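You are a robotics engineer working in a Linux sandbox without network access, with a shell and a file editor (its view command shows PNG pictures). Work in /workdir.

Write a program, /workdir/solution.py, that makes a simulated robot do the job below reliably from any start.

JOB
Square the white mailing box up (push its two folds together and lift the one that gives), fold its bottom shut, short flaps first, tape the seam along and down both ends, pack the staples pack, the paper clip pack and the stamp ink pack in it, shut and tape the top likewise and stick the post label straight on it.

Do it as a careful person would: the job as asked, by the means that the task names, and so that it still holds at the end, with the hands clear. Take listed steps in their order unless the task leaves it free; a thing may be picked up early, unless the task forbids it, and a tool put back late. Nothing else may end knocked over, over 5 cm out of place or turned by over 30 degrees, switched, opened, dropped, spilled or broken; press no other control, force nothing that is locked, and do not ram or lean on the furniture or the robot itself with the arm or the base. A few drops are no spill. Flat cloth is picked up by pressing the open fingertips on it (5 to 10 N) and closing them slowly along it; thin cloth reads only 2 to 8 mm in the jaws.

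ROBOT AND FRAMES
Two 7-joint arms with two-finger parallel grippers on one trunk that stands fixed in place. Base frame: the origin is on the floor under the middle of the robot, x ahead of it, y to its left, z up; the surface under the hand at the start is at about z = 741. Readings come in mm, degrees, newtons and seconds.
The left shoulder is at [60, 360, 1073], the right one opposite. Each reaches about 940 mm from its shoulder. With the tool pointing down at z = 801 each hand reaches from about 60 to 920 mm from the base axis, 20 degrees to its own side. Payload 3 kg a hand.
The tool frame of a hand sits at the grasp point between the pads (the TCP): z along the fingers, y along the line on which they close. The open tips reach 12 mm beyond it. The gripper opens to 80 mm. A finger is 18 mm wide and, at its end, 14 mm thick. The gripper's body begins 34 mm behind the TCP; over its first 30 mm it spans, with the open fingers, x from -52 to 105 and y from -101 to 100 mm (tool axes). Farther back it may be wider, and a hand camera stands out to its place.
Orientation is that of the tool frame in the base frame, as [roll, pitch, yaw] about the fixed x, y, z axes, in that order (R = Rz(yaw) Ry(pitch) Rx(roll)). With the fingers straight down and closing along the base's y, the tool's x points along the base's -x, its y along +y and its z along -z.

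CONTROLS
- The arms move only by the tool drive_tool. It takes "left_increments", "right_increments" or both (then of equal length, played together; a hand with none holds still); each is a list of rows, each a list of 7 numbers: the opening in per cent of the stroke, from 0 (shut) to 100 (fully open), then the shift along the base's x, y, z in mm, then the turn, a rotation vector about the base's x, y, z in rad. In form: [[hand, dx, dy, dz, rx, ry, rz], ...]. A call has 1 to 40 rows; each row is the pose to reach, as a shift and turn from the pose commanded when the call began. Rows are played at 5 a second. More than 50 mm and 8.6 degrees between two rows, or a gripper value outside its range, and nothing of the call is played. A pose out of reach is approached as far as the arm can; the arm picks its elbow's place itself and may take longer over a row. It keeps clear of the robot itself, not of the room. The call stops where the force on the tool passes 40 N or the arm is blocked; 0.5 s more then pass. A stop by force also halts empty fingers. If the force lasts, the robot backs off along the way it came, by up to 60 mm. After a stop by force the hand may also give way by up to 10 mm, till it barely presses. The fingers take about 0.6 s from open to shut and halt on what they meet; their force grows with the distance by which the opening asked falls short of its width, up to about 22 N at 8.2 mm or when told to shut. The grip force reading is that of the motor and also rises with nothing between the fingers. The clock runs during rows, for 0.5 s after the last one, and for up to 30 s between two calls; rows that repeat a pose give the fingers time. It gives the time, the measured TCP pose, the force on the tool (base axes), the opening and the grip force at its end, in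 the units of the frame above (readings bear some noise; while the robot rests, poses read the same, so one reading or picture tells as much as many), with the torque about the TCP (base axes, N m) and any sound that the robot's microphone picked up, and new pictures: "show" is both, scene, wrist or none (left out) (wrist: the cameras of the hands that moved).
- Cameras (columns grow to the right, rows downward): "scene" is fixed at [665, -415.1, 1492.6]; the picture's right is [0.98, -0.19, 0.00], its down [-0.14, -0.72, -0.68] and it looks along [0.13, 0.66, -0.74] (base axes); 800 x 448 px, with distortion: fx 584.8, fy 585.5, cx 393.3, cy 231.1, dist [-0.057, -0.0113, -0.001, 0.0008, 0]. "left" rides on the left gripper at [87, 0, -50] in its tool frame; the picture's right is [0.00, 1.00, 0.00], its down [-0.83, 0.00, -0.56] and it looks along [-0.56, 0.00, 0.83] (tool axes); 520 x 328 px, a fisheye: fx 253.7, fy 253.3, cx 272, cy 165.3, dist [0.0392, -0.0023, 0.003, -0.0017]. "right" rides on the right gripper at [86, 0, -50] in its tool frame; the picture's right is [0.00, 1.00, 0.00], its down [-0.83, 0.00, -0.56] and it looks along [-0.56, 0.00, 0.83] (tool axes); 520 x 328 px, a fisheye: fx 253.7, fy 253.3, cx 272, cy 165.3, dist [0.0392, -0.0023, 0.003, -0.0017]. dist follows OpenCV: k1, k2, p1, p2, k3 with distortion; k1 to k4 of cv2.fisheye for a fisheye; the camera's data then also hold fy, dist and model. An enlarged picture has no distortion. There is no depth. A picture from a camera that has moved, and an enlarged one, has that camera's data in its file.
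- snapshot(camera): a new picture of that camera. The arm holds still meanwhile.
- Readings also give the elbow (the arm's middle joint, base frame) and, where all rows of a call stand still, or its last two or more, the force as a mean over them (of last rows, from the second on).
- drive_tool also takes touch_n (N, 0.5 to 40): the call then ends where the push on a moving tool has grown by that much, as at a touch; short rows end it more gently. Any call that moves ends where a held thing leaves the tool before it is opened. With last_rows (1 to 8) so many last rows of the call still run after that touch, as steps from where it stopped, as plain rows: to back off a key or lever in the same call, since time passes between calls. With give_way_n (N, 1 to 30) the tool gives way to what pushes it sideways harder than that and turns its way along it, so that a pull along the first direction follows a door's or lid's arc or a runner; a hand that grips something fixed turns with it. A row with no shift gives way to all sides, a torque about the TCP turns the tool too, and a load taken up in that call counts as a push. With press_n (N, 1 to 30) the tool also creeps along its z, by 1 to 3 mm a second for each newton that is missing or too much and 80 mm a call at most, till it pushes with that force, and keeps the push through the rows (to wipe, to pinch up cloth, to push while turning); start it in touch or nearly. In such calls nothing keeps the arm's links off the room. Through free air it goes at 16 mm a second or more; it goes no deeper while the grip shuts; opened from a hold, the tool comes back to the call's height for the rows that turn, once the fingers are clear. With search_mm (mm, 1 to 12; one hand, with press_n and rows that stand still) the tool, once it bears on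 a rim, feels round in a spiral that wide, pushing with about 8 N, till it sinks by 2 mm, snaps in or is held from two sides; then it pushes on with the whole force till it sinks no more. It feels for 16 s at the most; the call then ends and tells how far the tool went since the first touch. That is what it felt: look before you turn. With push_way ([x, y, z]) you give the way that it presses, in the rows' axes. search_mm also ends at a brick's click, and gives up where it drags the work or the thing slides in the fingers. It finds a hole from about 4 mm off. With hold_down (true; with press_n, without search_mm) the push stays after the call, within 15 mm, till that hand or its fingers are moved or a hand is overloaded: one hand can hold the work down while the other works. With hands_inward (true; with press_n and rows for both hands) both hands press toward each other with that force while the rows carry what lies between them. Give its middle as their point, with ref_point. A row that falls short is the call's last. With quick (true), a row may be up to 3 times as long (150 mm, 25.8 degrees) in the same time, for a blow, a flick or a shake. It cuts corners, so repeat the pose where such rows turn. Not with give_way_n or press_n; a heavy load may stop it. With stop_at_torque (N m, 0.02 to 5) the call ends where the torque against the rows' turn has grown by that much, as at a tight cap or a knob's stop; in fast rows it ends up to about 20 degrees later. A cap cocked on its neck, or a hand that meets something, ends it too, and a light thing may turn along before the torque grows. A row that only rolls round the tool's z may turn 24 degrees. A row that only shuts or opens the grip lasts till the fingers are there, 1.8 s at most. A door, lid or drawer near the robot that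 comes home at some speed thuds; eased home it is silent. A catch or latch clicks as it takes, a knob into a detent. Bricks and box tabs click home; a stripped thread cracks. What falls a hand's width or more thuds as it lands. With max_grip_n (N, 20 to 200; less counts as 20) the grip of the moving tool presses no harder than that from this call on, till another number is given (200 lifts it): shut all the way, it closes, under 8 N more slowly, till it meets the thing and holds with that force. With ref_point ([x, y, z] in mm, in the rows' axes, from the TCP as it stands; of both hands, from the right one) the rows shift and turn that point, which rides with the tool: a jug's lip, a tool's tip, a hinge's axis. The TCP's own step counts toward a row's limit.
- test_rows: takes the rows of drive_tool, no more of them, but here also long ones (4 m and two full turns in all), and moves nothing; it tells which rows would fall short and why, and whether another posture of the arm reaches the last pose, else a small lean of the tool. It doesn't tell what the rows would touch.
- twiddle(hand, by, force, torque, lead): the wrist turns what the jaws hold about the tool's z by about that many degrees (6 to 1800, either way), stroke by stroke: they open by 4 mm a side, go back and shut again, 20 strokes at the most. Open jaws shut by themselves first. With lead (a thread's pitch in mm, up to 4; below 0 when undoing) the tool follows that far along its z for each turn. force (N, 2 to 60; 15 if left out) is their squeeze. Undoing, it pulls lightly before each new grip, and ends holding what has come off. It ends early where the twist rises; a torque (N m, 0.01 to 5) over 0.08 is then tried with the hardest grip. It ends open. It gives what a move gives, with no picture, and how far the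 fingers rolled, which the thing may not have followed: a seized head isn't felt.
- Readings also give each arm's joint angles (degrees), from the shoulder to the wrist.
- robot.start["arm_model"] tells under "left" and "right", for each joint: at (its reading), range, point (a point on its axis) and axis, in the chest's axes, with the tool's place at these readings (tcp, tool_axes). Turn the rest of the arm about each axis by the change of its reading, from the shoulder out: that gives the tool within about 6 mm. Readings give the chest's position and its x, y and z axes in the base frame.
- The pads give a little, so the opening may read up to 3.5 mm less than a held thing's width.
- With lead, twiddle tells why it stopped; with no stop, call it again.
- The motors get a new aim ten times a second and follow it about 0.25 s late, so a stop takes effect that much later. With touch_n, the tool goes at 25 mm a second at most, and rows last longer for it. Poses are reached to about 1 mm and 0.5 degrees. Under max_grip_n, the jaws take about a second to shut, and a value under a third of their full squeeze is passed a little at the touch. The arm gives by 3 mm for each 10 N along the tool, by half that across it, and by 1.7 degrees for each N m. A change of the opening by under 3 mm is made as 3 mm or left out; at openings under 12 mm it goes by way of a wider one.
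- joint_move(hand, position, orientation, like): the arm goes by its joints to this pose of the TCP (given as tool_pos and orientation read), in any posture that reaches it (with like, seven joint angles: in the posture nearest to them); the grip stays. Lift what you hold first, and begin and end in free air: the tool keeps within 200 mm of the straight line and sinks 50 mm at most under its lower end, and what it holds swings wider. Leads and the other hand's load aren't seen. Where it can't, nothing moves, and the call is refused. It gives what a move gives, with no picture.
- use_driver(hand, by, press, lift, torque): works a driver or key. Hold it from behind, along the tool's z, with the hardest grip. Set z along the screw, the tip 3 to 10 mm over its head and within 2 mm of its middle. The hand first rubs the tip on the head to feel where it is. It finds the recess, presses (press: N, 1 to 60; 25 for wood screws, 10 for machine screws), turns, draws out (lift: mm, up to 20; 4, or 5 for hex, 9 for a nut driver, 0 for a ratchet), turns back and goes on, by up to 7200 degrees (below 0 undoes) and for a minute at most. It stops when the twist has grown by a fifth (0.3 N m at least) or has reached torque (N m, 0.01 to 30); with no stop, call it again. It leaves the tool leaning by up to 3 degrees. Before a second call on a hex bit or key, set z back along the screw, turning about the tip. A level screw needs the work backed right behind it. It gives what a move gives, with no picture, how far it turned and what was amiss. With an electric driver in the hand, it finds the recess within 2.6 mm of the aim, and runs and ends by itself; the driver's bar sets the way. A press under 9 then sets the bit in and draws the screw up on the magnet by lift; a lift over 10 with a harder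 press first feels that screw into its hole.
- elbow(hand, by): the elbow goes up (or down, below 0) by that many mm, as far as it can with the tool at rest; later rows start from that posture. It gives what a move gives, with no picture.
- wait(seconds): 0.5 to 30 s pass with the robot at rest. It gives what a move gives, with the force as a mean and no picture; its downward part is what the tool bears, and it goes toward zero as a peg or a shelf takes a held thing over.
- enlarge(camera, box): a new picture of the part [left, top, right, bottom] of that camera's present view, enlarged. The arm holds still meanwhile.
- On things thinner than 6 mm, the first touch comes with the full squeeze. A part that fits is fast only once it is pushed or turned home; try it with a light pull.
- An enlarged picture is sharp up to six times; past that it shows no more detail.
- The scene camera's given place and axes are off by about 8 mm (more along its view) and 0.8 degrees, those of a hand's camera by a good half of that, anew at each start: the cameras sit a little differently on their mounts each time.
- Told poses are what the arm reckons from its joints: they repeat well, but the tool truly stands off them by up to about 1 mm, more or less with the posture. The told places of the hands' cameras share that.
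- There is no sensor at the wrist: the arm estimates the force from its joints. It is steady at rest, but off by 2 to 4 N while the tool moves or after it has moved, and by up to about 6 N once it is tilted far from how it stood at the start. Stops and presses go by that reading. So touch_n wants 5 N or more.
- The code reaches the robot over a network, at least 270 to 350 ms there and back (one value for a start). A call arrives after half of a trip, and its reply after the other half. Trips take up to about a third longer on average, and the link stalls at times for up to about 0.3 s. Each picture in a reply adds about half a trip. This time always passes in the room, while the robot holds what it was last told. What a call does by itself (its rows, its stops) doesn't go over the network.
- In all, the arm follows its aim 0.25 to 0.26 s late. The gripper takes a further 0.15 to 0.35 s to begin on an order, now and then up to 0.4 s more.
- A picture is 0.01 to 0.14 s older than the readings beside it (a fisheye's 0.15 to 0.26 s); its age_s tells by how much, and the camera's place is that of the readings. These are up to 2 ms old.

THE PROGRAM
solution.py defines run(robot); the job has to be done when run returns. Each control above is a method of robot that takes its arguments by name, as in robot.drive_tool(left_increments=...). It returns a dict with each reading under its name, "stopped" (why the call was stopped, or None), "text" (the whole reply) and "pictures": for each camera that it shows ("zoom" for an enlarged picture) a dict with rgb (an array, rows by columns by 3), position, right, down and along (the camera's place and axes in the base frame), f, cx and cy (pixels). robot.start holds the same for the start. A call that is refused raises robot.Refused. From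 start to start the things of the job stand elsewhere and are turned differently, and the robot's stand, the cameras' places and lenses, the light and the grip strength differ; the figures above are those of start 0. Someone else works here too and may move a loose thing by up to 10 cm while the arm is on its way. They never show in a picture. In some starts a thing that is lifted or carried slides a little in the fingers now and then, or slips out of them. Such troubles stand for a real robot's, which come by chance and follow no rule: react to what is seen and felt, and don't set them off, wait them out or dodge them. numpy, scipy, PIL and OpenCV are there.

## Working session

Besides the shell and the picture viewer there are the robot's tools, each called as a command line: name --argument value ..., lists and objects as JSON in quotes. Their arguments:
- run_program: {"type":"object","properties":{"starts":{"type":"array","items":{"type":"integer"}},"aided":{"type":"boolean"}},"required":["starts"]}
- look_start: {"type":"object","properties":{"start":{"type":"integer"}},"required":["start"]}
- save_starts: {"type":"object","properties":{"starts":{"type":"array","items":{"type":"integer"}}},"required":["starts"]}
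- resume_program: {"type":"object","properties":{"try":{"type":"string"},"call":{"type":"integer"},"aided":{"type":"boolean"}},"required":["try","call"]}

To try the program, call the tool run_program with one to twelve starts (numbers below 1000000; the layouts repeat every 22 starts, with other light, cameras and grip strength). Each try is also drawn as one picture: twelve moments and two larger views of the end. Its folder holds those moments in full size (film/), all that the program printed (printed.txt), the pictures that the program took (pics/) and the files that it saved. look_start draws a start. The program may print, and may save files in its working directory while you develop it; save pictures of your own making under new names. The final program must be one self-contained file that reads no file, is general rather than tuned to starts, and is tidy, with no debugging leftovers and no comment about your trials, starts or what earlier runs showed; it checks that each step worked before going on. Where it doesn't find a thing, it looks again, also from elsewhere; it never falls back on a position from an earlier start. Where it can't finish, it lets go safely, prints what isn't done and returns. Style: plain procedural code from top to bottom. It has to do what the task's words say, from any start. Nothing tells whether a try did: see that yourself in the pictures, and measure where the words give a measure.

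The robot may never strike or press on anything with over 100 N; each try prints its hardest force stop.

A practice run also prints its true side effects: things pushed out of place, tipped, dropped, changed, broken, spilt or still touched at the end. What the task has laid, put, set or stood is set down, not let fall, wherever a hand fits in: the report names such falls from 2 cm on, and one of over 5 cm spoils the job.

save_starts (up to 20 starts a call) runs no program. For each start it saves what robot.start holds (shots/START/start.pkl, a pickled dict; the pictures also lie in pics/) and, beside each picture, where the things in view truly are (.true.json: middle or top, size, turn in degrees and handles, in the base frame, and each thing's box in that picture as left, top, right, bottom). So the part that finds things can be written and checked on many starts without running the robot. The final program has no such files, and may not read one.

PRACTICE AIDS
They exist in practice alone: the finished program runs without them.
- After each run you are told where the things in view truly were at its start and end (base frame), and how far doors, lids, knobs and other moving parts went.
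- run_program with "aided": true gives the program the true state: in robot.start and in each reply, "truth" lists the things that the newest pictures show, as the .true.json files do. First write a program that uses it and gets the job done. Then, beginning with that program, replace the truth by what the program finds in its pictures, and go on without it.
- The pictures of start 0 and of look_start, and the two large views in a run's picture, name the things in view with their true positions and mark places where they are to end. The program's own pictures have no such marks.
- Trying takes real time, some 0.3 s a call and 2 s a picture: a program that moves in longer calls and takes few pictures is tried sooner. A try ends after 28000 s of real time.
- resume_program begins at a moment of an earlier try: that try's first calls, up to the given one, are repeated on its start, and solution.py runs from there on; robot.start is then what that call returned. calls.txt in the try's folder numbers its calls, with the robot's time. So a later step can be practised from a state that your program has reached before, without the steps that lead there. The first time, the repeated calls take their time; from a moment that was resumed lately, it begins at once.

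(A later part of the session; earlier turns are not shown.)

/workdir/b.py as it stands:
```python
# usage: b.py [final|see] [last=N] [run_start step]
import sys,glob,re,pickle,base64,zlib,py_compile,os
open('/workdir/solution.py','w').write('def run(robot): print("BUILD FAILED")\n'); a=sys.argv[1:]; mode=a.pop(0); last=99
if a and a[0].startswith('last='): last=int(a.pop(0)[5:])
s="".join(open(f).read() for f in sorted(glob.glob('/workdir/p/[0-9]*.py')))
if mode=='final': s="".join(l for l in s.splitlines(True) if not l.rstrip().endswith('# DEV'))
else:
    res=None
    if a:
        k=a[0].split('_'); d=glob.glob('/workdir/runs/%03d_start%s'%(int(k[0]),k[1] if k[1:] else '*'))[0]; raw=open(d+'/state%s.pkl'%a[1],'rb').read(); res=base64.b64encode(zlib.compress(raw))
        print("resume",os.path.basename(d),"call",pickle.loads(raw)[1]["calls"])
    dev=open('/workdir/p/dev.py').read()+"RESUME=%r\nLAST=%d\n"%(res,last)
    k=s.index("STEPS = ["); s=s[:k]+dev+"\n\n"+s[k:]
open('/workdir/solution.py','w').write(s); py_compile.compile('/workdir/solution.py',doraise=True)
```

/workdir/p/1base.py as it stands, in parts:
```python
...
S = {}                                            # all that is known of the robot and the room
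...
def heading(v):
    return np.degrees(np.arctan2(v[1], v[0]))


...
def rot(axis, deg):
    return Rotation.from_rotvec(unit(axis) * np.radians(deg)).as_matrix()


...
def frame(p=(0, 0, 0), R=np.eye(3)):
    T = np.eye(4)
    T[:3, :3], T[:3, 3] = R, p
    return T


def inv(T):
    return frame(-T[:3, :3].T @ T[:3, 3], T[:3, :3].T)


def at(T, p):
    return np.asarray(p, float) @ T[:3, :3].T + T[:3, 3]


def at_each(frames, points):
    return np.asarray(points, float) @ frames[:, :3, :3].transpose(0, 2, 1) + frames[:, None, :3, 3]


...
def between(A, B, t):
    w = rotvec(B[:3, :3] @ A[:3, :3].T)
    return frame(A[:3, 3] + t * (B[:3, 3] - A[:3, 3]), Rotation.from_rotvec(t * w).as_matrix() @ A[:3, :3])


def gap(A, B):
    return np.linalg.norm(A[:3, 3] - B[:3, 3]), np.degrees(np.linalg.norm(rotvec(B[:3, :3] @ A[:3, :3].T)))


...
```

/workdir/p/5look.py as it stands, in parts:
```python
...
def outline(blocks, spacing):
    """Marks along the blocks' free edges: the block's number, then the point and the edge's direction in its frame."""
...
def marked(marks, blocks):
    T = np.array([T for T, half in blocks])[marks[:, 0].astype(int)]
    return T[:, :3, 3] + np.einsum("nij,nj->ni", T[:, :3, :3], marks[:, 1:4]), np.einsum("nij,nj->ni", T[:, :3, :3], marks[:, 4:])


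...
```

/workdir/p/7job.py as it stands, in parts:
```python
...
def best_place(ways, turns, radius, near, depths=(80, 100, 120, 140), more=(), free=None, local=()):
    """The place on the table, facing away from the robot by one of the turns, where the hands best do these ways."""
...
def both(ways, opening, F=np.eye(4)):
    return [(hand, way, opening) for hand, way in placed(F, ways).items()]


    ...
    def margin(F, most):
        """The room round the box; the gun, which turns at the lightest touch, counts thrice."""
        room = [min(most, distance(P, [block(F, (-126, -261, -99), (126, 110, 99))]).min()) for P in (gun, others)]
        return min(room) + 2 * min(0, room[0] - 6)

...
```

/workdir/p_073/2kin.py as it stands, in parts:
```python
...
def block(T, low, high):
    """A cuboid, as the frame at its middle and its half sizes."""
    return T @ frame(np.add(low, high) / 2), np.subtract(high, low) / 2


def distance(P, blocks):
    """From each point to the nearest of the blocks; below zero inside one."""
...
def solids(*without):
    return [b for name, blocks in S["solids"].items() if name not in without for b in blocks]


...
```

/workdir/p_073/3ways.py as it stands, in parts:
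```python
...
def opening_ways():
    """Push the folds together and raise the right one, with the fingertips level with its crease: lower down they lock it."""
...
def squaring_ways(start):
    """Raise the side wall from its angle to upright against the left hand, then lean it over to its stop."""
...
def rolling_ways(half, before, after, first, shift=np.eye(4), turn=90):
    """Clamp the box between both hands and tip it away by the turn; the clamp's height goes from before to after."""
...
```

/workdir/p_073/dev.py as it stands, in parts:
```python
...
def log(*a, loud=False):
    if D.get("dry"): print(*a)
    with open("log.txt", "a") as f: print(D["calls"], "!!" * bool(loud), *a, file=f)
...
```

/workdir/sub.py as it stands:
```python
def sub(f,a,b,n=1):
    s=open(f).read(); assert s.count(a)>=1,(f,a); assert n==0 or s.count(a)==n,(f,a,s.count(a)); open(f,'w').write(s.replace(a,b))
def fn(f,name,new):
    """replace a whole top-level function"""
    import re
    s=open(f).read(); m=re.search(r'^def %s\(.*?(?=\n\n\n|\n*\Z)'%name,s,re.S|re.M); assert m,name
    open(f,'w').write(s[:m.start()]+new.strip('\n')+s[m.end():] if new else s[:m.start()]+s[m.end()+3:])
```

```bash
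cd /workdir && sed -n 150,385p p/7job.py
```

```text
    expect(S["at"]["box"])


def best_place(ways, turns, radius, near, depths=(80, 100, 120, 140), more=(), free=None, local=()):
    """The place on the table, facing away from the robot by one of the turns, where the hands best do these ways."""
    table = S["at"]["table"]
    ahead = at(inv(table), (640, 0, 0))[1]
    spots = [at(table, (x, ahead + y, 0)) for x in depths for y in range(-150, 301, 30)]
    places = np.array([frame(p, rot(Z, heading(p) + turn)) for p in spots for turn in turns] + list(more))
    things = solids("box", "wings", "table")
    clear = np.min([hand_clearance(way, opening, places, things) for hand, way, opening in ways], 0)
    clear = np.minimum(clear, [free(F) for F in places] if free else distance(places[:, :3, 3], things) - radius)
    depth = at(inv(table), places[:, :3, 3])[:, 0]
    worth = 2 * np.minimum(clear, 8) + 0.3 * np.minimum(clear, 25) + 0.1 * np.minimum(depth, 115)
    worth += [4 * (max(gap(F, near)) < 1) - gap(F, near)[0] / 100 for F in places]
    room = np.full(len(places), 25.0)
    likely = np.argsort(np.abs(places[:, 1, 3]) / 20 + places[:, 0, 3] / 20 - worth)[:90]
    for hand, way, opening in ways:
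        room[likely] = np.minimum(room[likely], postures(hand, way[::2] + way[-1:], places[likely], solids("box", "wings"), 14, local)[1].max(1))
        likely = likely[np.argsort(-(worth + room)[likely], kind="stable")[:max(25, len(likely) * 3 // 4)]]
    log("place", at(inv(table), places[likely[0]][:3, 3]), heading(places[likely[0]][:3, 0]).round(), "room %.0f clear %.0f" % (room[likely[0]], clear[likely[0]]))  # DEV
    return places[likely[0]]


def both(ways, opening, F=np.eye(4)):
    return [(hand, way, opening) for hand, way in placed(F, ways).items()]


def slide_flat_box():
    """Slide the flat box clear of its neighbours and on to where both hands have room at its folds."""
    def low_edges(blocks):
        P = marked(outline(blocks, 6), blocks)[0]
        return P[P[:, 2] < start[2, 3] + 25]

    def margin(F, most):
        """The room round the box; the gun, which turns at the lightest touch, counts thrice."""
        room = [min(most, distance(P, [block(F, (-126, -261, -99), (126, 110, 99))]).min()) for P in (gun, others)]
        return min(room) + 2 * min(0, room[0] - 6)

    def free(F):
        return margin(F, 25) + 3 * min(0, 1 - margin(beside, 6) + min(margin(between(beside, F, t), 6) for t in np.linspace(0.1, 1, 10)))

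    start = S["at"]["box"]
    gun, others = low_edges(S["solids"]["tape gun"]), low_edges(solids("box", "wings", "table", "room", "tape gun"))
    steps = [frame((x, y, 0), rot(Z, turn)) for x in (-30, -15, 0) for y in range(-60, 61, 5) for turn in (-6, -3, 0, 3, 6)]
    handle = at(inv(start) @ S["at"]["tape gun"], (-290, 33, 0))
    aside = max(steps, key=lambda T: margin(start @ T, 6) - sum(gap(T, np.eye(4))) / 20 - abs(at(T, handle) - handle)[0] / 5)
    beside = start @ aside
    work = both(squaring_ways(27), 40) + both(opening_ways(), 50) + both(rolling_ways(113, 95, 125.5, -45), 60)
    goal = best_place(work, (-20, -10, 0, 10), 0, start, (85, 105, 125, 150), [start], free)
    log("aside", aside[:2, 3], heading(aside[:3, 0]).round(), np.array([[distance(P, [block(F, (-126, -261, -99), (126, 110, 99))]).min() for F in [start] + [between(beside, goal, t) for t in (0, .1, .2, .4, .6, .8, 1)]] for P in (gun, others)]).round().astype(int).tolist())  # DEV
    if max(gap(start, goal)) > 1:
        approach("box", sliding_ways(aside, inv(start) @ goal), 60)
        ways = placed(S["at"]["box"], sliding_ways(aside, inv(S["at"]["box"]) @ goal))
        move(part(ways, 1, 2))
        for hand, way in ways.items():
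            up = touch_down(hand, 30)[2, 3] - way[2][2, 3] - 3
            ways[hand] = [shifted(T, up * Z) for T in way]
        move(part(ways, 2, -1), step=12, turn=3)
        move(part(ways, -1), step=15)
        expect(goal)
        check(close(goal, S["at"]["box"], 25, 8), "the box did not slide to its place")


def lift_fold():
    if S["form"]["shear"] > 15:
        return
    ways = approach("box", opening_ways(), 50)
    move({hand: [shifted(ways[hand][1], 18 * Z)] for hand in HANDS})
    felt = [touch_down(hand, 36)[2, 3] - 12 - S["at"]["table"][2, 3] for hand in HANDS]
    log("felt", felt)  # DEV
    check(max(felt) < 4, "a finger came down on the box")
    ways = {hand: [shifted(T, up * Z) for T in ways[hand]] for hand, up in zip(HANDS, felt)}
    move(part(ways, 1, 11), step=5)
    move(part(ways, 11), step=12)
    expect(shear=27)
    check(S["form"]["shear"] > 15, "the fold did not stay up")


def square_box():
    if S["form"]["shear"] > 80:
        return
    ways = approach("box", squaring_ways(S["form"]["shear"]), {"left": 50, "right": 40})
    move(part(ways, 1, 2), step=20)
    move({"left": ways["left"][2:-2], "right": ways["right"][2:-10]}, step=6)
    st("square")  # DEV
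    go("left", *ways["left"][-2:])
    go("right", *ways["right"][-10:-5], step=6)
    st("over")  # DEV
    wait(3 if S["form"]["shear"] < 60 else 20)
    go("right", *ways["right"][-5:], step=6)
    expect(shear=90)
    check(S["form"]["shear"] > 80, "the box does not stay square")


def roll(half, before, after, first, base, goal, turn=90):
    """Tip the box away from the robot between both hands, carrying the clamp's foot to the goal."""
    approach("box", rolling_ways(half, before, after, first, inv(base(S["at"]["box"])) @ goal, turn), 60, base)
    F = base(S["at"]["box"])
    ways = placed(F, rolling_ways(half, before, after, first, inv(F) @ goal, turn))
    move(part(ways, 1, 2), step=20)
    move(part(ways, 2, 3), step=5)
    move(part(ways, 3, -2), step=15)
    move(part(ways, -2, -1), step=5)
    move(part(ways, -1))


def bring_box_back():
    """If the box has got out of its place, slide or carry it there again."""
    home, stance, shear = S["homes"]["box"], S["form"]["stance"], S["form"]["shear"]
    turn = 90 * (abs(unit(home[:2, 3]) @ home[:2, 0]) < 0.8)
    if close(facing(home, turn), facing(S["at"]["box"], turn), 20, 5):
        return
    S["homes"]["box"] = S["at"]["box"]
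    if holds("right", "tape gun"):
        put_gun_back()
    if shear < 5:
        slide_flat_box()
    elif shear > 80 and not S["held"]:
        height = {"lying": 95, "standing": 126, "on end": 114, "upright": 75}[stance]
        roll(113 if turn or stance == "lying" else 78.5, height, height, 0, lambda F: facing(F, turn), facing(home, turn), 0)
        expect(home)


def turn_box(goal, rim, sides):
    """Pinch the flap of one of those sides and drag the box round to the goal, which may be met either way round."""
    def way(start, hold, end):
        drag = [between(start, end, t) @ hold[-1] for t in np.linspace(0.1, 1, 10)]
        return [start @ T for T in hold] + drag + [shifted(drag[-1], 55 * Z)]

    start = S["at"]["box"]
    holds = [hold for side in sides for hold in flap_holds(rim, side, S["form"]["upper"][side])]
    ends = [end for end in (goal, goal @ frame(R=rot(Z, 180))) if gap(start, end)[1] < 135]
    choices = [(hand, hold, end) for hand in HANDS for hold in holds for end in ends]
    rooms = []
    for hand, hold, end in choices:
        parked = block(frame(R=rot(Z, heading(start[:3, 3]))) @ frame((0, -SIDE[hand] * 400, start[2, 3])), (0, -170, 250), (500, 170, 900))
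        room = postures(hand, way(start, hold, end), [np.eye(4)], solids("box", "wings") + [parked], 20)[1].max()
        rooms.append(min(room, 30) - gap(start, end)[1] / 10)
    hand, hold, end = choices[np.argmax(rooms)]
    log("turn", hand, np.array(rooms))  # DEV
    park(HANDS[hand == "left"])
    approach("box", {hand: [inv(start) @ T for T in way(start, hold, end)]}, 50)
    poses = way(S["at"]["box"], hold, end)
    go(hand, *poses[:2], step=15)
    check(grip(hand, 0) > 0.8, "the jaws missed the flap")
    go(hand, *poses[2:-1], step=15, turn=5)
    grip(hand, 40)
    go(hand, poses[-1])
    expect(end, long=0.75 * np.mean(S["form"]["upper"][::2]))
    check(close(end, S["at"]["box"], 25, 8), "the box did not turn to its place")


def taping_place(top):
    work = [("right", [T @ GUN_HOLD for leg in taping_way(top) for T in leg], 22), ("left", holding_way(top), 60)]
    if top > STANDING:
        work += both(long_flap_ways(STANDING, 0), 70) + both(rolling_ways(78.5, 126, 114, -45), 60)
        work += both(rolling_ways(78.5, 114, 75, -60), 60)
    else:
        work += both(long_flap_ways(UPRIGHT, -65), 70) + both(labelling_ways(top), 50)
    return best_place(work, (-20, -10, 0, 10), 135, S["at"]["box"])


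def stand_box_up():
    work = both(short_flap_ways(STANDING, 155), 80) + both(rolling_ways(113, 95, 125.5, -45), 60, frame(18 * X))
    goal = best_place(work, (-20, -10, 0, 10), 135, S["at"]["box"])
    middle = frame(-HALF_W * cos(S["form"]["shear"]) * Y)
    roll(113, 95, 125.5, -45, lambda F: F @ middle, goal @ frame(18 * X))
    expect(goal @ frame(R=rot(Z, 90)), stance="standing", shear=90)


def fold_short_flaps(rim):
    ways = approach("box", short_flap_ways(rim, 155), 80, lambda F: facing(F, 90))
    move(part(ways, 1, 2), step=15)
    move(part(ways, 2, -4), step=6)
    wait(12)
    move(part(ways, -4, -1), step=8)
    move(part(ways, -1))
    expect(short=92)
    check(min(S["form"]["upper"][1::2]) > 82, "a short flap springs up too far")


def fold_long_flaps(rim):
    ways = approach("box", long_flap_ways(rim, min(S["form"]["upper"][::2])), 70, facing)
    move(part(ways, 1, 2), step=15)
    move(part(ways, 2, -4), step=6)
    wait(30)
    move(part(ways, -4), step=10)
    expect(long=50)
    check(min(S["form"]["upper"][::2]) > 38, "a long flap springs up too far")


def room_for(hand, name, way, opening):
    """The room that an arm and its hand have on a way to a thing."""
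    return min(posture(hand, way)[1], 5 + hand_clearance(way, opening, [np.eye(4)], solids(name, "table", "board"))[0])


def tip_over(hand, name, F, half, height):
    """Lay down a thing that stands on the frame's origin, best along its x, or else the other way."""
    ways, rooms = [], []
    for back, turn, lean in product((0, 180), range(0, 360, 90), (0, 25)):
        G = F @ frame(R=rot(Z, back))
        ways.append([turned(G @ T, np.cross(F[:3, 3], Z), lean, at(G @ T, 12 * Z)) for T in tipping_way(half, height, turn)])
        landing = at(G, (half + 0.7 * height, 0, 10))
        free = min(distance(landing, solids(name, "table", "board")) - height / 2, at(inv(S["at"]["table"]), landing)[0])
        rooms.append(min(free / 3, room_for(hand, name, ways[-1], 0), 15) - back / 60 - lean / 10)
    way = approach(name, {hand: [inv(S["at"][name]) @ T for T in ways[np.argmax(rooms)]]}, 80)[hand]
    log("tip", np.round(rooms))  # DEV
    grip(hand, 0)
    go(hand, *way[:2], step=15)
    go(hand, *way[2:], step=5)


def swing_gun_home():
    """Take the gun lightly by the end of its handle, so that it hangs, and lay it at its place right side up."""
    def worth(camera, lean, roll):
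        return min(room_for("right", "tape gun", swinging_way(F, camera, lean, roll), 45), 15) - abs(lean) / 10 - abs(roll) / 2

    F, home = S["at"]["tape gun"], S["homes"]["tape gun"]
    choice = max(product((1, -1), (0, -20, 20, 40), (0, -12, 12)), key=lambda choice: worth(*choice))
    log("swing", choice, worth(*choice))  # DEV
    way = approach("tape gun", {"right": [inv(F) @ T for T in swinging_way(F, *choice)]}, 45)["right"]
    go("right", *way[:2], step=15)
    check(abs(grip("right", 18) - 23) < 3.5, "the jaws missed the gun's handle")
    take("right", "tape gun", tool((-278, 33, 0), X, choice[0] * Z))
    go("right", *way[2:], shifted(way[-1], 90 * Z), step=12)
    way = swinging_way(home, choice[0], steepest=84)[::-1]
    above = shifted(way[0], 40 * Z)
    travel("right", [turned(above, np.cross(Z, home[:3, 0]), 30, above[:3, 3]), above] + way)
    go("right", above, turn=3)
    longer = max(0, touch_down("right", 80)[2, 3] - way[0][2, 3])
    st("hung %.1f" % (measured("right")[2, 3] - home[2, 3] + 29), ["right"])  # DEV
    go("right", *[shifted(T, longer * cos(12 * i) * Z) for i, T in enumerate(way[:-1])], step=8)
    release("right", 45)
    put("tape gun", home)
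    go("right", way[-1])
```

```bash
cd /workdir && python3 b.py see last=4 && time python3 dry.py 13 | cut -c1-300; grep "^aside\|^place" /tmp/dry13.txt
```

```text
13 step 5 tilt 0 room 18 {} []
place [  85.  -498.6    0. ] 2.0 room 25 clear 8
aside [ 0. 25.] -6.0 [[-21, 9, 11, 13, 17, 22, 27, 33], [22, 9, 8, 7, 5, 3, 9, 33]]
place [ 120.  -528.6    0. ] -1.0 room 25 clear 21
real	0m12.722s
user	0m12.516s
sys	0m0.174s
```

```bash
cd /workdir && time python3 dry.py | cut -c1-200; for i in $(seq 0 21); do echo -n "$i "; grep "^aside\|^place" /tmp/dry$i.txt | head -2 | tr '\n' ' '; echo; done
```

```text
 0 step 5 tilt 0 room 14 {} []
 1 step 5 tilt 0 room 16 {} []
 2 step 5 tilt 0 room 16 {} []
 3 step 5 tilt 0 room 21 {} []
 4 step 5 tilt 0 room 24 {} []
 5 step 5 tilt 0 room 24 {} []
 6 step 5 tilt 0 room 22 {} []
 7 step 5 tilt 0 room 9 {} []
 8 step 5 tilt 0 room 16 {} []
 9 step 5 tilt 0 room 23 {} []
10 step 5 tilt 0 room 13 {} []
11 step 5 tilt 0 room 12 {} []
12 step 5 tilt 0 room 24 {'2 label f': (-7, '1950/lift_f')} []
13 step 5 tilt 0 room 18 {} []
14 step 5 tilt 0 room 28 {} []
15 step 5 tilt 0 room 16 {} []
16 step 5 tilt 0 room 14 {} []
17 step 5 tilt 0 room 20 {} []
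18 step 5 tilt 0 room 21 {} []
19 step 5 tilt 0 room 15 {'4 room': (-6, '1950/stand_/roll/approa')} []
20 step 5 tilt 0 room 21 {} []
21 step 5 tilt 0 room 20 {} []
0 place [  85.  -512.1    0. ] 5.0 room 25 clear 18 aside [0. 5.] 0.0 [[25, 30, 32, 34, 39, 43, 46, 49], [3, 8, 12, 15, 34, 37, 35, 32]] 
1 place [ 105.  -480.2    0. ] 2.0 room 19 clear -1 aside [0. 5.] 0.0 [[101, 101, 89, 76, 50, 22, 9, 25], [2, 7, 16, 21, 15, 9, 4, 14]] 
2 place [ 125.  -518.3    0. ] 8.0 room 25 clear 17 aside [0. 5.] 0.0 [[4, 9, 14, 18, 27, 34, 40, 45], [34, 29, 28, 28, 28, 27, 27, 27]] 
3 place [ 125.  -514.2    0. ] -8.0 room 25 clear 14 aside [0. 5.] 0.0 [[33, 38, 38, 38, 38, 39, 40, 42], [3, 7, 10, 14, 21, 27, 30, 27]] 
4 place [ 150.  -516.9    0. ] 2.0 room 25 clear 18 aside [0. 0.] 0.0 [[37, 37, 37, 38, 39, 40, 42, 43], [34, 34, 33, 31, 28, 25, 22, 19]] 
5 place [ 150.  -523.1    0. ] 13.0 room 25 clear 23 aside [0. 0.] 0.0 [[41, 41, 42, 43, 42, 39, 32, 23], [76, 76, 77, 78, 76, 70, 56, 39]] 
6 place [ 150.  -521.8    0. ] -3.0 room 25 clear 8 aside [ 0. 15.] 0.0 [[-6, 9, 9, 8, 8, 9, 10, 11], [30, 30, 30, 30, 30, 28, 25, 21]] 
7 place [ 125.  -510.3    0. ] -11.0 room 25 clear 17 aside [ 0. 15.] 0.0 [[39, 54, 53, 52, 51, 50, 50, 51], [2, 8, 11, 14, 21, 29, 36, 44]] 
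8 place [  85.  -515.1    0. ] 6.0 room 25 clear 17 aside [0. 0.] 0.0 [[45, 45, 44, 44, 43, 44, 46, 48], [11, 11, 21, 32, 53, 69, 66, 60]] 
9 place [ 150.  -523.6    0. ] 13.0 room 25 clear 20 aside [0. 0.] 0.0 [[28, 28, 28, 28, 27, 26, 23, 21], [48, 48, 41, 34, 29, 40, 34, 20]] 
10 place [  85.  -512.7    0. ] 15.0 room 23 clear 10 aside [0. 0.] 0.0 [[20, 20, 19, 18, 18, 19, 23, 27], [21, 21, 24, 28, 34, 39, 48, 60]] 
11 place [  85.  -494.8    0. ] -5.0 room 21 clear 8 aside [ 0. 35.] 0.0 [[-28, 7, 8, 8, 12, 18, 26, 37], [44, 24, 26, 27, 24, 15, 0, 23]] 
12 place [ 211.1 -571.3    0. ] 3.0 room 25 clear -15 aside [ 0. 10.] 0.0 [[4, 7, 7, 6, 6, 6, 4, 4], [11, 21, 20, 19, 17, 15, 13, 11]] 
13 place [  85.  -498.6    0. ] 2.0 room 25 clear 8 aside [ 0. 25.] -6.0 [[-21, 9, 11, 13, 17, 22, 27, 33], [22, 9, 8, 7, 5, 3, 9, 33]] 
14 place [ 125.  -518.9    0. ] -0.0 room 25 clear 18 aside [0. 0.] 0.0 [[48, 48, 47, 46, 44, 43, 42, 42], [18, 18, 21, 24, 30, 37, 41, 33]] 
15 place [ 125.  -516.3    0. ] -8.0 room 25 clear 11 aside [ 0. -5.] 0.0 [[66, 66, 48, 29, 5, 17, 27, 32], [3, 6, 8, 11, 18, 20, 14, 44]] 
16 place [  85. -490.    0.] -1.0 room 23 clear 8 aside [0. 5.] 0.0 [[2, 7, 7, 7, 8, 9, 10, 11], [82, 82, 89, 89, 88, 88, 87, 85]] 
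17 place [ 125.  -523.8    0. ] 2.0 room 25 clear 21 aside [0. 0.] 0.0 [[33, 33, 29, 25, 18, 16, 18, 21], [25, 25, 29, 34, 44, 55, 52, 40]] 
18 place [ 150.  -510.1    0. ] -6.0 room 25 clear 9 aside [0. 0.] 0.0 [[6, 6, 8, 10, 14, 18, 22, 25], [74, 74, 72, 70, 63, 54, 42, 24]] 
19 place [ 105.  -473.4    0. ] -20.0 room 13 clear -6 aside [0. 0.] 0.0 [[9, 9, 4, 15, 36, 49, 54, 52], [17, 17, 16, 16, 15, 10, 8, 9]] 
20 place [ 105.  -504.7    0. ] -3.0 room 24 clear 5 aside [ 0. 10.] 0.0 [[-5, 5, 5, 6, 6, 7, 8, 10], [2, 8, 8, 8, 7, 7, 6, 5]] 
21 place [ 105.  -508.6    0. ] -10.0 room 25 clear 8 aside [ 0. 40.] -3.0 [[-33, 7, 11, 15, 19, 19, 16, 9], [20, 12, 15, 19, 26, 33, 41, 50]] 
real	2m18.677s
user	4m28.726s
sys	0m1.332s
```

```bash
cd /workdir && for d in runs/073_*; do echo -n "$d "; grep -m1 "place" $d/log.txt; done; grep -m1 place runs/065_start12/log.txt; diff p_073/7job.py p/7job.py | grep -n "" | sed -n 1,110p
```

```text
runs/073_start22 46  place [  85.  -507.9    0. ] 5.0 room 25 clear 23
runs/073_start23 50  place [ 105.  -485.1    0. ] -28.0 room 15 clear 7
runs/073_start25 46  place [ 125.  -512.8    0. ] -8.0 room 25 clear 13
runs/073_start28 46  place [ 150.  -523.8    0. ] -3.0 room 25 clear 8
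runs/073_start29 46  place [ 125.  -506.8    0. ] -11.0 room 24 clear 18
runs/073_start31 59  place [ 125.  -532.1    0. ] 13.0 room 25 clear 18
runs/073_start33 60  place [  85.  -491.1    0. ] -25.0 room 17 clear 10
runs/073_start34 59  place [ 125. -512.    0.] -5.0 room 25 clear 10
runs/073_start35 47  place [  85.  -508.5    0. ] -28.0 room 22 clear 20
runs/073_start37 48  place [ 125.  -522.4    0. ] -8.0 room 25 clear 11
runs/073_start38 60  place [  85. -488.    0.] -1.0 room 22 clear 8
runs/073_start39 60  place [ 125.  -487.3    0. ] 5.0 room 24 clear 8
46  place [ 125.  -507.3    0. ] -5.0 room 24 clear 9
1:31c31
2:<             locate(name, pics + pictures(["scene"]), all_over(name))
3:---
4:>             locate(name, pics + (look_over_table(0) if swing < 0 and not S["held"] else pictures(["scene"])), all_over(name))
5:141c141
6:<     missing = find_all([*PACKS, "tape gun", "label feeder"], pics[6:])
7:---
8:>     missing = find_all(["tape gun", "label feeder"], pics[6:]) or find_all(PACKS, pics[6:])
9:180,189c180,187
10:<     start, things = S["at"]["box"], solids("box", "wings", "table")
11:<     rim = [(x, y, z) for x in np.linspace(-126, 126, 13) for y in np.linspace(-261, 110, 17) for z in (5, 20)
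12:<            if abs(x) > 125 or abs(y + 75) > 180]
13:< 
14:<     def margin(F):
15:<         return distance(at(F, rim), things).min()
16:< 
17:<     steps = [frame((x, y, 0)) for x in (-15, 0) for y in range(-60, 61, 10)]
18:<     aside = max(steps, key=lambda step: min(margin(start @ step), 6) - np.linalg.norm(step[:3, 3]) / 20)
19:<     was = margin(start @ aside)
20:---
21:>     def low_edges(blocks):
22:>         P = marked(outline(blocks, 6), blocks)[0]
23:>         return P[P[:, 2] < start[2, 3] + 25]
24:> 
25:>     def margin(F, most):
26:>         """The room round the box; the gun, which turns at the lightest touch, counts thrice."""
27:>         room = [min(most, distance(P, [block(F, (-126, -261, -99), (126, 110, 99))]).min()) for P in (gun, others)]
28:>         return min(room) + 2 * min(0, room[0] - 6)
29:192,193c190
30:<         on_way = distance([at(between(start @ aside, F, t), rim) for t in np.linspace(0.2, 1, 5)], things).min(1)
31:<         return on_way[-1] + 3 * min(0, on_way.min() - min(was - 1, 5))
32:---
33:>         return margin(F, 25) + 3 * min(0, 1 - margin(beside, 6) + min(margin(between(beside, F, t), 6) for t in np.linspace(0.1, 1, 10)))
34:194a192,197
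35:>     start = S["at"]["box"]
36:>     gun, others = low_edges(S["solids"]["tape gun"]), low_edges(solids("box", "wings", "table", "room", "tape gun"))
37:>     steps = [frame((x, y, 0), rot(Z, turn)) for x in (-30, -15, 0) for y in range(-60, 61, 5) for turn in (-6, -3, 0, 3, 6)]
38:>     handle = at(inv(start) @ S["at"]["tape gun"], (-290, 33, 0))
39:>     aside = max(steps, key=lambda T: margin(start @ T, 6) - sum(gap(T, np.eye(4))) / 20 - abs(at(T, handle) - handle)[0] / 5)
40:>     beside = start @ aside
41:196a200
42:>     log("aside", aside[:2, 3], heading(aside[:3, 0]).round(), np.array([[distance(P, [block(F, (-126, -261, -99), (126, 110, 99))]).min() for F in [start] + [between(beside, goal, t) for t in (0, .1, .2, .4, .6, .8, 1)]] for P in (gun, others)]).round().astype(int).tolist())  # DEV
43:501c505
44:<         expect(goal, short=0, long=0, stance="on end", lower=90, taped=False)
45:---
46:>         expect(goal, short=0, long=0, stance="on end", shear=180 - S["form"]["shear"], lower=90, taped=False)
47:641c645,648
48:<     check(locate("label", look_at("box"), enough=1.2 * ENOUGH), "the label is not seen on the box")
49:---
50:>     pics = look_at("box")
51:>     check(locate("label", pics, enough=0.8 * ENOUGH), "the label is not seen on the box")
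52:>     face = at(S["at"]["label"], list(product(range(-44, 45, 2), range(-10, 23, 2), [0])))
53:>     check(min(contrast(pic, face) for pic in pics) > 0.22, "the label's print is not seen on the box")
```

```bash
cd /workdir && python3 - <<'E'
exec(open('sub.py').read())
sub('p/7job.py',"key=lambda T: margin(start @ T, 6) -","key=lambda T: margin(start @ T, 14) -")
E
python3 b.py see last=4 && python3 dry.py | cut -c1-200 | grep -v "{} \[\]"; for i in $(seq 0 21); do echo -n "$i "; grep "^aside\|^place" /tmp/dry$i.txt | head -2 | tr '\n' ' '; echo; done
```

```text
19 step 5 tilt 0 room 23 {'2 label f': (-16, '1950/lift_f'), '3 stamp i': (-1, '1950/square')} []
0 place [  85.  -512.1    0. ] 5.0 room 25 clear 18 aside [ 0. 15.] 0.0 [[25, 40, 41, 42, 45, 47, 48, 49], [3, 18, 21, 23, 35, 33, 33, 32]] 
1 place [ 105.  -480.2    0. ] -28.0 room 13 clear 2 aside [ 0. 15.] 0.0 [[101, 101, 77, 52, 6, 28, 38, 35], [2, 17, 19, 22, 29, 36, 43, 51]] 
2 place [ 125.  -518.3    0. ] 8.0 room 25 clear 17 aside [ 0. 10.] 0.0 [[4, 14, 18, 22, 30, 36, 41, 45], [34, 24, 24, 24, 25, 25, 26, 27]] 
3 place [ 125.  -514.2    0. ] -8.0 room 25 clear 14 aside [ 0. 15.] 0.0 [[33, 48, 47, 46, 44, 43, 42, 42], [3, 16, 18, 21, 26, 29, 28, 27]] 
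4 place [ 150.  -516.9    0. ] 2.0 room 25 clear 18 aside [0. 0.] 0.0 [[37, 37, 37, 38, 39, 40, 42, 43], [34, 34, 33, 31, 28, 25, 22, 19]] 
5 place [ 150.  -523.1    0. ] 13.0 room 25 clear 23 aside [0. 0.] 0.0 [[41, 41, 42, 43, 42, 39, 32, 23], [76, 76, 77, 78, 76, 70, 56, 39]] 
6 place [ 150.  -521.8    0. ] -3.0 room 25 clear 8 aside [ 0. 20.] 0.0 [[-6, 14, 13, 12, 11, 11, 11, 11], [30, 30, 30, 30, 30, 28, 25, 21]] 
7 place [ 125.  -510.3    0. ] -11.0 room 25 clear 17 aside [ 0. 30.] 0.0 [[39, 69, 67, 64, 60, 56, 53, 51], [2, 15, 17, 19, 25, 31, 38, 44]] 
8 place [  85.  -515.1    0. ] 6.0 room 25 clear 17 aside [  0. -15.] 0.0 [[45, 30, 30, 32, 35, 38, 43, 48], [11, 15, 25, 35, 55, 75, 69, 60]] 
9 place [ 150.  -523.6    0. ] 13.0 room 25 clear 20 aside [0. 0.] 0.0 [[28, 28, 28, 28, 27, 26, 23, 21], [48, 48, 41, 34, 29, 40, 34, 20]] 
10 place [  85.  -512.7    0. ] 15.0 room 23 clear 10 aside [0. 0.] 0.0 [[20, 20, 19, 18, 18, 19, 23, 27], [21, 21, 24, 28, 34, 39, 48, 60]] 
11 place [  85.  -494.8    0. ] -25.0 room 19 clear 11 aside [ 0. 45.] 0.0 [[-28, 17, 16, 14, 12, 10, 10, 11], [44, 14, 16, 18, 22, 24, 25, 25]] 
12 place [ 125.  -519.7    0. ] -5.0 room 25 clear 14 aside [ 0. 30.] 0.0 [[4, 14, 13, 17, 24, 29, 34, 37], [11, 34, 32, 30, 27, 25, 23, 23]] 
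13 place [  85.  -498.6    0. ] 2.0 room 25 clear 8 aside [ 0. 25.] -6.0 [[-21, 9, 11, 13, 17, 22, 27, 33], [22, 9, 8, 7, 5, 3, 9, 33]] 
14 place [ 125.  -518.9    0. ] -0.0 room 25 clear 18 aside [0. 0.] 0.0 [[48, 48, 47, 46, 44, 43, 42, 42], [18, 18, 21, 24, 30, 37, 41, 33]] 
15 place [  85.  -486.3    0. ] -25.0 room 18 clear 8 aside [-30.   0.] 6.0 [[66, 59, 34, 6, 22, 43, 49, 38], [3, 12, 11, 12, 18, 28, 38, 49]] 
16 place [  85. -490.    0.] -1.0 room 23 clear 8 aside [ 0. 15.] 0.0 [[2, 17, 16, 15, 14, 13, 12, 11], [82, 80, 80, 81, 82, 84, 85, 85]] 
17 place [ 125.  -523.8    0. ] 2.0 room 25 clear 21 aside [0. 0.] 0.0 [[33, 33, 29, 25, 18, 16, 18, 21], [25, 25, 29, 34, 44, 55, 52, 40]] 
18 place [ 150.  -510.1    0. ] -6.0 room 25 clear 9 aside [ 0. 10.] 0.0 [[6, 16, 17, 18, 20, 22, 24, 25], [74, 64, 63, 62, 58, 50, 40, 24]] 
19 place [ 213.8 -529.6    0. ] 7.0 room 25 clear -14 aside [ 0. -5.] 3.0 [[9, 22, 20, 19, 17, 14, 11, 9], [17, 16, 16, 16, 17, 17, 17, 17]] 
20 place [ 105.  -504.7    0. ] -3.0 room 24 clear 5 aside [ 0. 15.] -3.0 [[-5, 13, 12, 12, 10, 10, 9, 10], [2, 9, 9, 8, 8, 7, 6, 5]] 
21 place [ 105.  -508.6    0. ] -10.0 room 25 clear 8 aside [-30.  60.] 6.0 [[-33, 11, 16, 20, 25, 25, 19, 9], [20, 11, 9, 7, 7, 21, 36, 50]] 
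```

```bash
cd /workdir && grep -n "def distance" -A14 p/2kin.py; grep -n "def block" -A5 p/*.py; grep -n "def sliding_ways" -A14 p/3ways.py; grep -n "def outline" -A22 p/5look.py;  grep -n "def marked" -A14 p/5look.py; cat p/4shape.py
```

```text
65:def distance(P, blocks):
66-    """From each point to the nearest of the blocks; below zero inside one."""
67-    least = np.full(np.shape(P)[:-1], 1e3)
68-    for T, half in blocks:
69-        d = np.abs(at(inv(T), P)) - half
70-        least = np.minimum(least, np.linalg.norm(np.maximum(d, 0), axis=-1) + np.minimum(d.max(-1), 0))
71-    return least
72-
73-
74-def solids(*without):
75-    return [b for name, blocks in S["solids"].items() if name not in without for b in blocks]
76-
77-
78-def clearance(hand, Q, blocks):
79-    """For each row of Q, the least distance to the blocks and to the other arm."""
p/2kin.py:60:def block(T, low, high):
p/2kin.py-61-    """A cuboid, as the frame at its middle and its half sizes."""
p/2kin.py-62-    return T @ frame(np.add(low, high) / 2), np.subtract(high, low) / 2
p/2kin.py-63-
p/2kin.py-64-
p/2kin.py-65-def distance(P, blocks):
10:def sliding_ways(aside, goal):
11-    """Both hands' fingertips drag the flat box aside and on to the goal; the origin lies under the wall that stays on the table."""
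12-    stages = [(np.eye(4), up) for up in (80, 25, 0)] + [(between(aside, goal, t), 0) for t in np.linspace(0, 1, 6)] + [(goal, 80)]
13-    return {hand: [F @ finger(hand, (-70, out, up), 18, TIP, (0, -1)) for F, up in stages] for hand, out in zip(HANDS, (85, 140))}
14-
15-
16-def opening_ways():
17-    """Push the folds together and raise the right one, with the fingertips level with its crease: lower down they lock it."""
18-    def near(push, lean=0, up=1):
19-        return finger("left", (0, HALF_L - push + 18 * cos(lean), up), lean, TIP, (0, 1))
20-
21-    def far(angle, push, up=1.3):
22-        return finger("right", (0, HALF_L + 150 * cos(angle) - push, up + 150 * sin(angle) - angle / 40), 0, TIP, (0, -1))
23-
24-    stages = ((2, -10, 0), (2, 14.5, 0), (6, 14.5, 0), (12, 11, 0), (20, 7, 0), (30, 5, 0), (40, 4, 0), (50, 3, 6), (60, 2, 14),
56:def outline(blocks, spacing):
57-    """Marks along the blocks' free edges: the block's number, then the point and the edge's direction in its frame."""
58-    marks = []
59-    for i, (T, half) in enumerate(blocks):
60-        for axis, count in enumerate((2 * half / spacing).astype(int)):
61-            marks += [(i, *np.roll(((2 * k + 1) / count - 1, a, b), axis) * half, *np.eye(3)[axis])
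62-                      for a in (-1, 1) for b in (-1, 1) for k in range(count)]
63-    marks = np.array(marks)
64-    P = marked(marks, blocks)[0]
65-    return marks[np.sum([distance(P, [b]) < 0.6 for b in blocks], 0) == 1]
66-
67-
68-def marked(marks, blocks):
69-    T = np.array([T for T, half in blocks])[marks[:, 0].astype(int)]
70-    return T[:, :3, 3] + np.einsum("nij,nj->ni", T[:, :3, :3], marks[:, 1:4]), np.einsum("nij,nj->ni", T[:, :3, :3], marks[:, 4:])
71-
72-
73-def edge_profiles(pic, P, directions, reach):
74-    """For points on edges: their pixels, the way across, and how sharply the picture changes at each half pixel that way."""
75-    uv = project(pic, P)
76-    along = project(pic, P + directions) - uv
77-    along /= np.linalg.norm(along, axis=1, keepdims=True) + 1e-9
78-    across, steps = along[:, ::-1] * (-1, 1), np.arange(-reach - 1.5, reach + 1.6, 0.5)
68:def marked(marks, blocks):
69-    T = np.array([T for T, half in blocks])[marks[:, 0].astype(int)]
70-    return T[:, :3, 3] + np.einsum("nij,nj->ni", T[:, :3, :3], marks[:, 1:4]), np.einsum("nij,nj->ni", T[:, :3, :3], marks[:, 4:])
71-
72-
73-def edge_profiles(pic, P, directions, reach):
74-    """For points on edges: their pixels, the way across, and how sharply the picture changes at each half pixel that way."""
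75-    uv = project(pic, P)
76-    along = project(pic, P + directions) - uv
77-    along /= np.linalg.norm(along, axis=1, keepdims=True) + 1e-9
78-    across, steps = along[:, ::-1] * (-1, 1), np.arange(-reach - 1.5, reach + 1.6, 0.5)
79-    strip = sum(sample(pic["tones"], (uv + k * along)[:, None] + steps[:, None] * across[:, None]) for k in (-1.5, 0, 1.5)) / 3
80-    return uv, across, np.linalg.norm(strip[:, 4:] - strip[:, :-4], axis=2)
81-
82-


STANCES = {"lying": frame((0, 0, HALF_W + 3), np.column_stack([Y, Z, X])), "standing": frame((0, 0, STANDING - HALF_H)),
           "on end": frame((0, 0, HALF_L + 3), rot(Y, -90)), "upright": frame((0, 0, UPRIGHT - HALF_H))}
GUN_HOLD = tool((-175, 33, 0), -Z, -X)            # the gun's frame: at the roller, x from the handle, y toward the roll


def box_blocks(stance, shear, upper, lower, taped):
    """Walls, flaps and tape; the flaps' angles, inward from open, go round the box from a long one on."""
    lean = 2 * HALF_W * np.array([-cos(shear), sin(shear), 0])
    A, B = np.outer((-HALF_L, HALF_L), X) - (HALF_W * Y if stance == "lying" else lean / 2)
    corners, blocks = [A, B, B + lean, A + lean, A], []
    pose = STANCES[stance] @ frame(R=rot(Z, (shear - 90) * (stance == "on end")))
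    for i in range(4):
        wall = pose @ frame((corners[i] + corners[i + 1]) / 2, rot(Z, heading(corners[i + 1] - corners[i])))
        half, hinge = (HALF_W, HALF_H - 3.5) if i % 2 else (HALF_L, HALF_H)
        blocks.append(block(wall, (-half, -3, -hinge), (half, 0, hinge)))
        for up, angle in ((1, -upper[i]), (-1, 180 + lower)):
            blocks.append(block(wall @ frame((0, -1.5, up * hinge), rot(X, angle)), (3 - half, -1.5, 0), (half - 3, 1.5, FLAP)))
    return blocks + [block(pose, (-HALF_L - 3, -24, HALF_H + 1.5), (HALF_L + 3, 24, HALF_H + 2.3))] * taped


def shape(name, form=None):
    """A thing's blocks in its own frame."""
    if name == "box":
        return box_blocks(**form or S["form"])
    if name in PACKS:
        return [block(np.eye(4), np.multiply(S["size"][name], (-.5, -.5, 0)), np.multiply(S["size"][name], (.5, .5, 1)))]
    if name == "leaflet":
        return [block(frame(3.5 * Z, rot(Y, 30)), (0, -210, 0), (3, 210, 297))]
    corners = {"tape gun": [((-295, 22, -15), (-165, 44, 15)), ((-160, 6, -29), (-52, 114, 29)), ((-60, -12, -29), (12, 45, 29))],
               "label feeder": [((33, -59, -75), (140, 59, -2.5)), ((0, -30, -0.2), (100, 30, 0.2))],
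               "label": [((-50, -30, 0), (50, 30, 0.4))],
               "board": [((-85, -95, 0), (85, 95, 8))],
               "table": [((0, -1200, -40), (800, 0, 0))],
               "room": [((-1500, -15, -800), (900, 400, 1500)), ((550, -1200, 0), (800, 0, 60)),
                        ((-150, -1800, -800), (900, -1305, 1500))]}
    return [block(np.eye(4), *c) for c in corners[name]]


def put(name, F):
    """Take note of where a thing is."""
    S["at"][name] = F
    blocks = S["solids"][name] = [(F @ T, half) for T, half in shape(name)]
    if name == "box":
        S["solids"]["wings"] = [blocks.pop(3 * i + 1) for i in (2, 0) if S["form"]["upper"][i] < -30]


def middle_of(name):
    return at(S["at"][name], np.mean([T[:3, 3] for T, half in shape(name)], 0))


def reframe(name, turn):
    """Take note of a pack as standing on its lowest face, its longer side along x or turned from there."""
    R, size = S["at"][name][:3, :3], np.array(S["size"][name])
    up = np.argmax(np.abs(R[2]))
    long = np.argmax(size * (np.arange(3) != up))
    F = facing(tool(middle_of(name), R[:, up] * R[2, up], R[:, long])) @ frame(R=rot(Z, turn))
    S["size"][name] = np.abs(F[:3, :3].T @ R).round() @ size
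    put(name, F @ frame(-size[up] / 2 * Z))


def reform(F=None, short=None, long=None, **form):
    """Take note of what has been done to the box."""
    S["form"].update(form)
    S["form"]["upper"] = [old if new is None else new for old, new in zip(S["form"]["upper"], (long, short) * 2)]
    put("box", S["at"]["box"] if F is None else F)


def take(hand, name, hold):
    """Take note that a hand holds a thing; the hold is the tool's pose in the thing's frame."""
    S["solids"].pop(name, None)
    S["held"][hand] = name, hold


def leave(hand):
    """Take note that a hand's load is on the table under it."""
    name, hold = S["held"].pop(hand)
    T = measured(hand) @ inv(hold)
    put(name, frame((*T[:2, 3], S["at"][name][2, 3]), rot(Z, heading(T[:3, 1]) - 90)))


def release(hand, opening):
    leave(hand)
    grip(hand, opening)


def carried():
    return [(measured(hand) @ inv(hold) @ T, half) for hand, (name, hold) in S["held"].items() if name != "label" for T, half in shape(name)]
```

```bash
cd /workdir && python3 - <<'E'
exec(open('sub.py').read())
s=open('p/7job.py').read()
a=s.index('def slide_flat_box'); b=s.index("    if max(gap(start, goal)) > 1:")
new='''def plan_slide(start):
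    """A small step that frees the flat box from its neighbours, and a place beyond where both hands have room at its folds."""
    def low_edges(blocks):
        P = marked(outline(blocks, 6), blocks)[0]
        return P[P[:, 2] < start[2, 3] + 25]

    def margin(places, most):
        """The least room round the box at these places; the gun, which turns at the lightest touch, counts thrice."""
        flat = [block(np.eye(4), (-126, -261, -99), (126, 110, 99))]
        room = [distance(at_each(np.linalg.inv(places), P), flat).min() for P in (gun, others)]
        return min(*room, most) + 2 * min(0, room[0] - 6)

    def effort(step):
        return sum(gap(step, np.eye(4))) / 20 + abs(at(step, handle) - handle)[0] / 5

    def on_way(step, F, most):
        return margin([between(start @ step, F, t) for t in np.linspace(0, 1, 12)], most)

    def free(F):
        return margin([F], 25) + 3 * (max(on_way(step, F, 5) for step in steps) - 5)

    gun, others = low_edges(S["solids"]["tape gun"]), low_edges(solids("box", "wings", "table", "room", "tape gun"))
    handle = at(inv(start) @ S["at"]["tape gun"], (-290, 33, 0))
    lines = [[frame(y * Y, rot(Z, turn)) for y in range(-60, 61, 5)] for turn in (-6, -3, 0, 3, 6)]
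    steps = [max(line, key=lambda step: margin([start @ step], most) - effort(step)) for line in lines for most in (7, 16)]
    work = both(squaring_ways(27), 40) + both(opening_ways(), 50) + both(rolling_ways(113, 95, 125.5, -45), 60)
    goal = best_place(work, (-20, -10, 0, 10), 0, start, (85, 105, 125, 150), [start], free)
    aside = max(steps, key=lambda step: on_way(step, goal, 12) - effort(step))  # DEV
    log("aside", aside[:2, 3], heading(aside[:3, 0]).round(), np.array([[distance(P, [block(F, (-126, -261, -99), (126, 110, 99))]).min() for F in [start] + [between(start @ aside, goal, t) for t in (0, .1, .2, .4, .6, .8, 1)]] for P in (gun, others)]).round().astype(int).tolist())  # DEV
    return max(steps, key=lambda step: on_way(step, goal, 12) - effort(step)), goal


def slide_flat_box():
    start = S["at"]["box"]
    aside, goal = plan_slide(start)
'''
open('p/7job.py','w').write(s[:a]+new+s[b:])
E
python3 b.py see last=4 && time python3 dry.py | cut -c1-200 | grep -v "{} \[\]"; for i in $(seq 0 21); do echo -n "$i "; grep "^aside\|^place" /tmp/dry$i.txt | head -2 | tr '\n' ' '; echo; done
```

```text
0 place [  85.  -512.1    0. ] 5.0 room 25 clear 18 aside [ 0. 15.] 0.0 [[25, 40, 41, 42, 45, 47, 48, 49], [3, 18, 21, 23, 35, 33, 33, 32]] 
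1 place [ 105.  -480.2    0. ] -28.0 room 13 clear 2 aside [0. 5.] 0.0 [[101, 101, 78, 53, 1, 25, 36, 35], [2, 7, 18, 27, 35, 32, 45, 51]] 
2 place [ 125.  -518.3    0. ] 8.0 room 25 clear 17 aside [ 0. 15.] 0.0 [[4, 19, 23, 26, 33, 38, 42, 45], [34, 19, 19, 20, 22, 23, 25, 27]] 
3 place [ 125.  -514.2    0. ] -8.0 room 25 clear 14 aside [ 0. 20.] 0.0 [[33, 53, 51, 50, 47, 45, 43, 42], [3, 20, 22, 24, 27, 27, 27, 27]] 
4 place [ 150.  -516.9    0. ] 2.0 room 25 clear 18 aside [0. 0.] 0.0 [[37, 37, 37, 38, 39, 40, 42, 43], [34, 34, 33, 31, 28, 25, 22, 19]] 
5 place [ 150.  -523.1    0. ] 13.0 room 25 clear 23 aside [0. 0.] 0.0 [[41, 41, 42, 43, 42, 39, 32, 23], [76, 76, 77, 78, 76, 70, 56, 39]] 
6 place [ 150.  -521.8    0. ] -3.0 room 25 clear 8 aside [ 0. 25.] 0.0 [[-6, 19, 18, 16, 14, 13, 12, 11], [30, 30, 30, 30, 29, 28, 25, 21]] 
7 place [ 125.  -510.3    0. ] -11.0 room 25 clear 17 aside [ 0. 35.] 0.0 [[39, 74, 71, 68, 63, 58, 54, 51], [2, 19, 21, 22, 27, 32, 38, 44]] 
8 place [  85.  -515.1    0. ] 6.0 room 25 clear 17 aside [0. 0.] 0.0 [[45, 45, 44, 44, 43, 44, 46, 48], [11, 11, 21, 32, 53, 69, 66, 60]] 
9 place [ 150.  -523.6    0. ] 13.0 room 25 clear 20 aside [0. 0.] 0.0 [[28, 28, 28, 28, 27, 26, 23, 21], [48, 48, 41, 34, 29, 40, 34, 20]] 
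10 place [  85.  -512.7    0. ] 15.0 room 23 clear 10 aside [0. 0.] 0.0 [[20, 20, 19, 18, 18, 19, 23, 27], [21, 21, 24, 28, 34, 39, 48, 60]] 
11 place [  85.  -494.8    0. ] -25.0 room 19 clear 11 aside [ 0. 45.] 0.0 [[-28, 17, 16, 14, 12, 10, 10, 11], [44, 14, 16, 18, 22, 24, 25, 25]] 
12 place [ 125.  -519.7    0. ] -5.0 room 25 clear 14 aside [ 0. 35.] 0.0 [[4, 18, 18, 21, 27, 31, 35, 37], [11, 29, 28, 26, 24, 23, 22, 23]] 
13 place [  85.  -498.6    0. ] 2.0 room 25 clear 8 aside [ 0. 25.] -6.0 [[-21, 9, 11, 13, 17, 22, 27, 33], [22, 9, 8, 7, 5, 3, 9, 33]] 
14 place [ 125.  -518.9    0. ] -0.0 room 25 clear 18 aside [0. 0.] 0.0 [[48, 48, 47, 46, 44, 43, 42, 42], [18, 18, 21, 24, 30, 37, 41, 33]] 
15 place [ 125.  -516.3    0. ] -8.0 room 25 clear 11 aside [0. 0.] -6.0 [[66, 41, 24, 9, 11, 22, 29, 32], [3, 8, 11, 14, 21, 18, 16, 44]] 
16 place [  85. -490.    0.] -1.0 room 23 clear 8 aside [ 0. 15.] 0.0 [[2, 17, 16, 15, 14, 13, 12, 11], [82, 80, 80, 81, 82, 84, 85, 85]] 
17 place [ 125.  -523.8    0. ] 2.0 room 25 clear 21 aside [0. 0.] 0.0 [[33, 33, 29, 25, 18, 16, 18, 21], [25, 25, 29, 34, 44, 55, 52, 40]] 
18 place [ 150.  -510.1    0. ] -6.0 room 25 clear 9 aside [ 0. 10.] 0.0 [[6, 16, 17, 18, 20, 22, 24, 25], [74, 64, 63, 62, 58, 50, 40, 24]] 
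19 place [ 105.  -503.4    0. ] -23.0 room 25 clear 14 aside [ 0. 10.] -3.0 [[9, 9, 15, 22, 32, 34, 29, 17], [17, 12, 16, 20, 24, 27, 33, 41]] 
20 place [ 105.  -504.7    0. ] -3.0 room 24 clear 5 aside [ 0. 10.] 0.0 [[-5, 5, 5, 6, 6, 7, 8, 10], [2, 8, 8, 8, 7, 7, 6, 5]] 
21 place [ 105.  -508.6    0. ] -10.0 room 25 clear 8 aside [ 0. 40.] -3.0 [[-33, 7, 11, 15, 19, 19, 16, 9], [20, 12, 15, 19, 26, 33, 41, 50]] 
real	2m57.037s
user	5m42.336s
sys	0m1.317s
```

```bash
cd /workdir && python3 b.py see && timeout 500 python3 dry.py 13 1 | cut -c1-300; cp -r p p_074
```

```text
13 step 20 tilt 36 room 6 {} []
 1 step 20 tilt 30 room -2 {'14 room': (-3, '1962/stow/pick_p')} []
```

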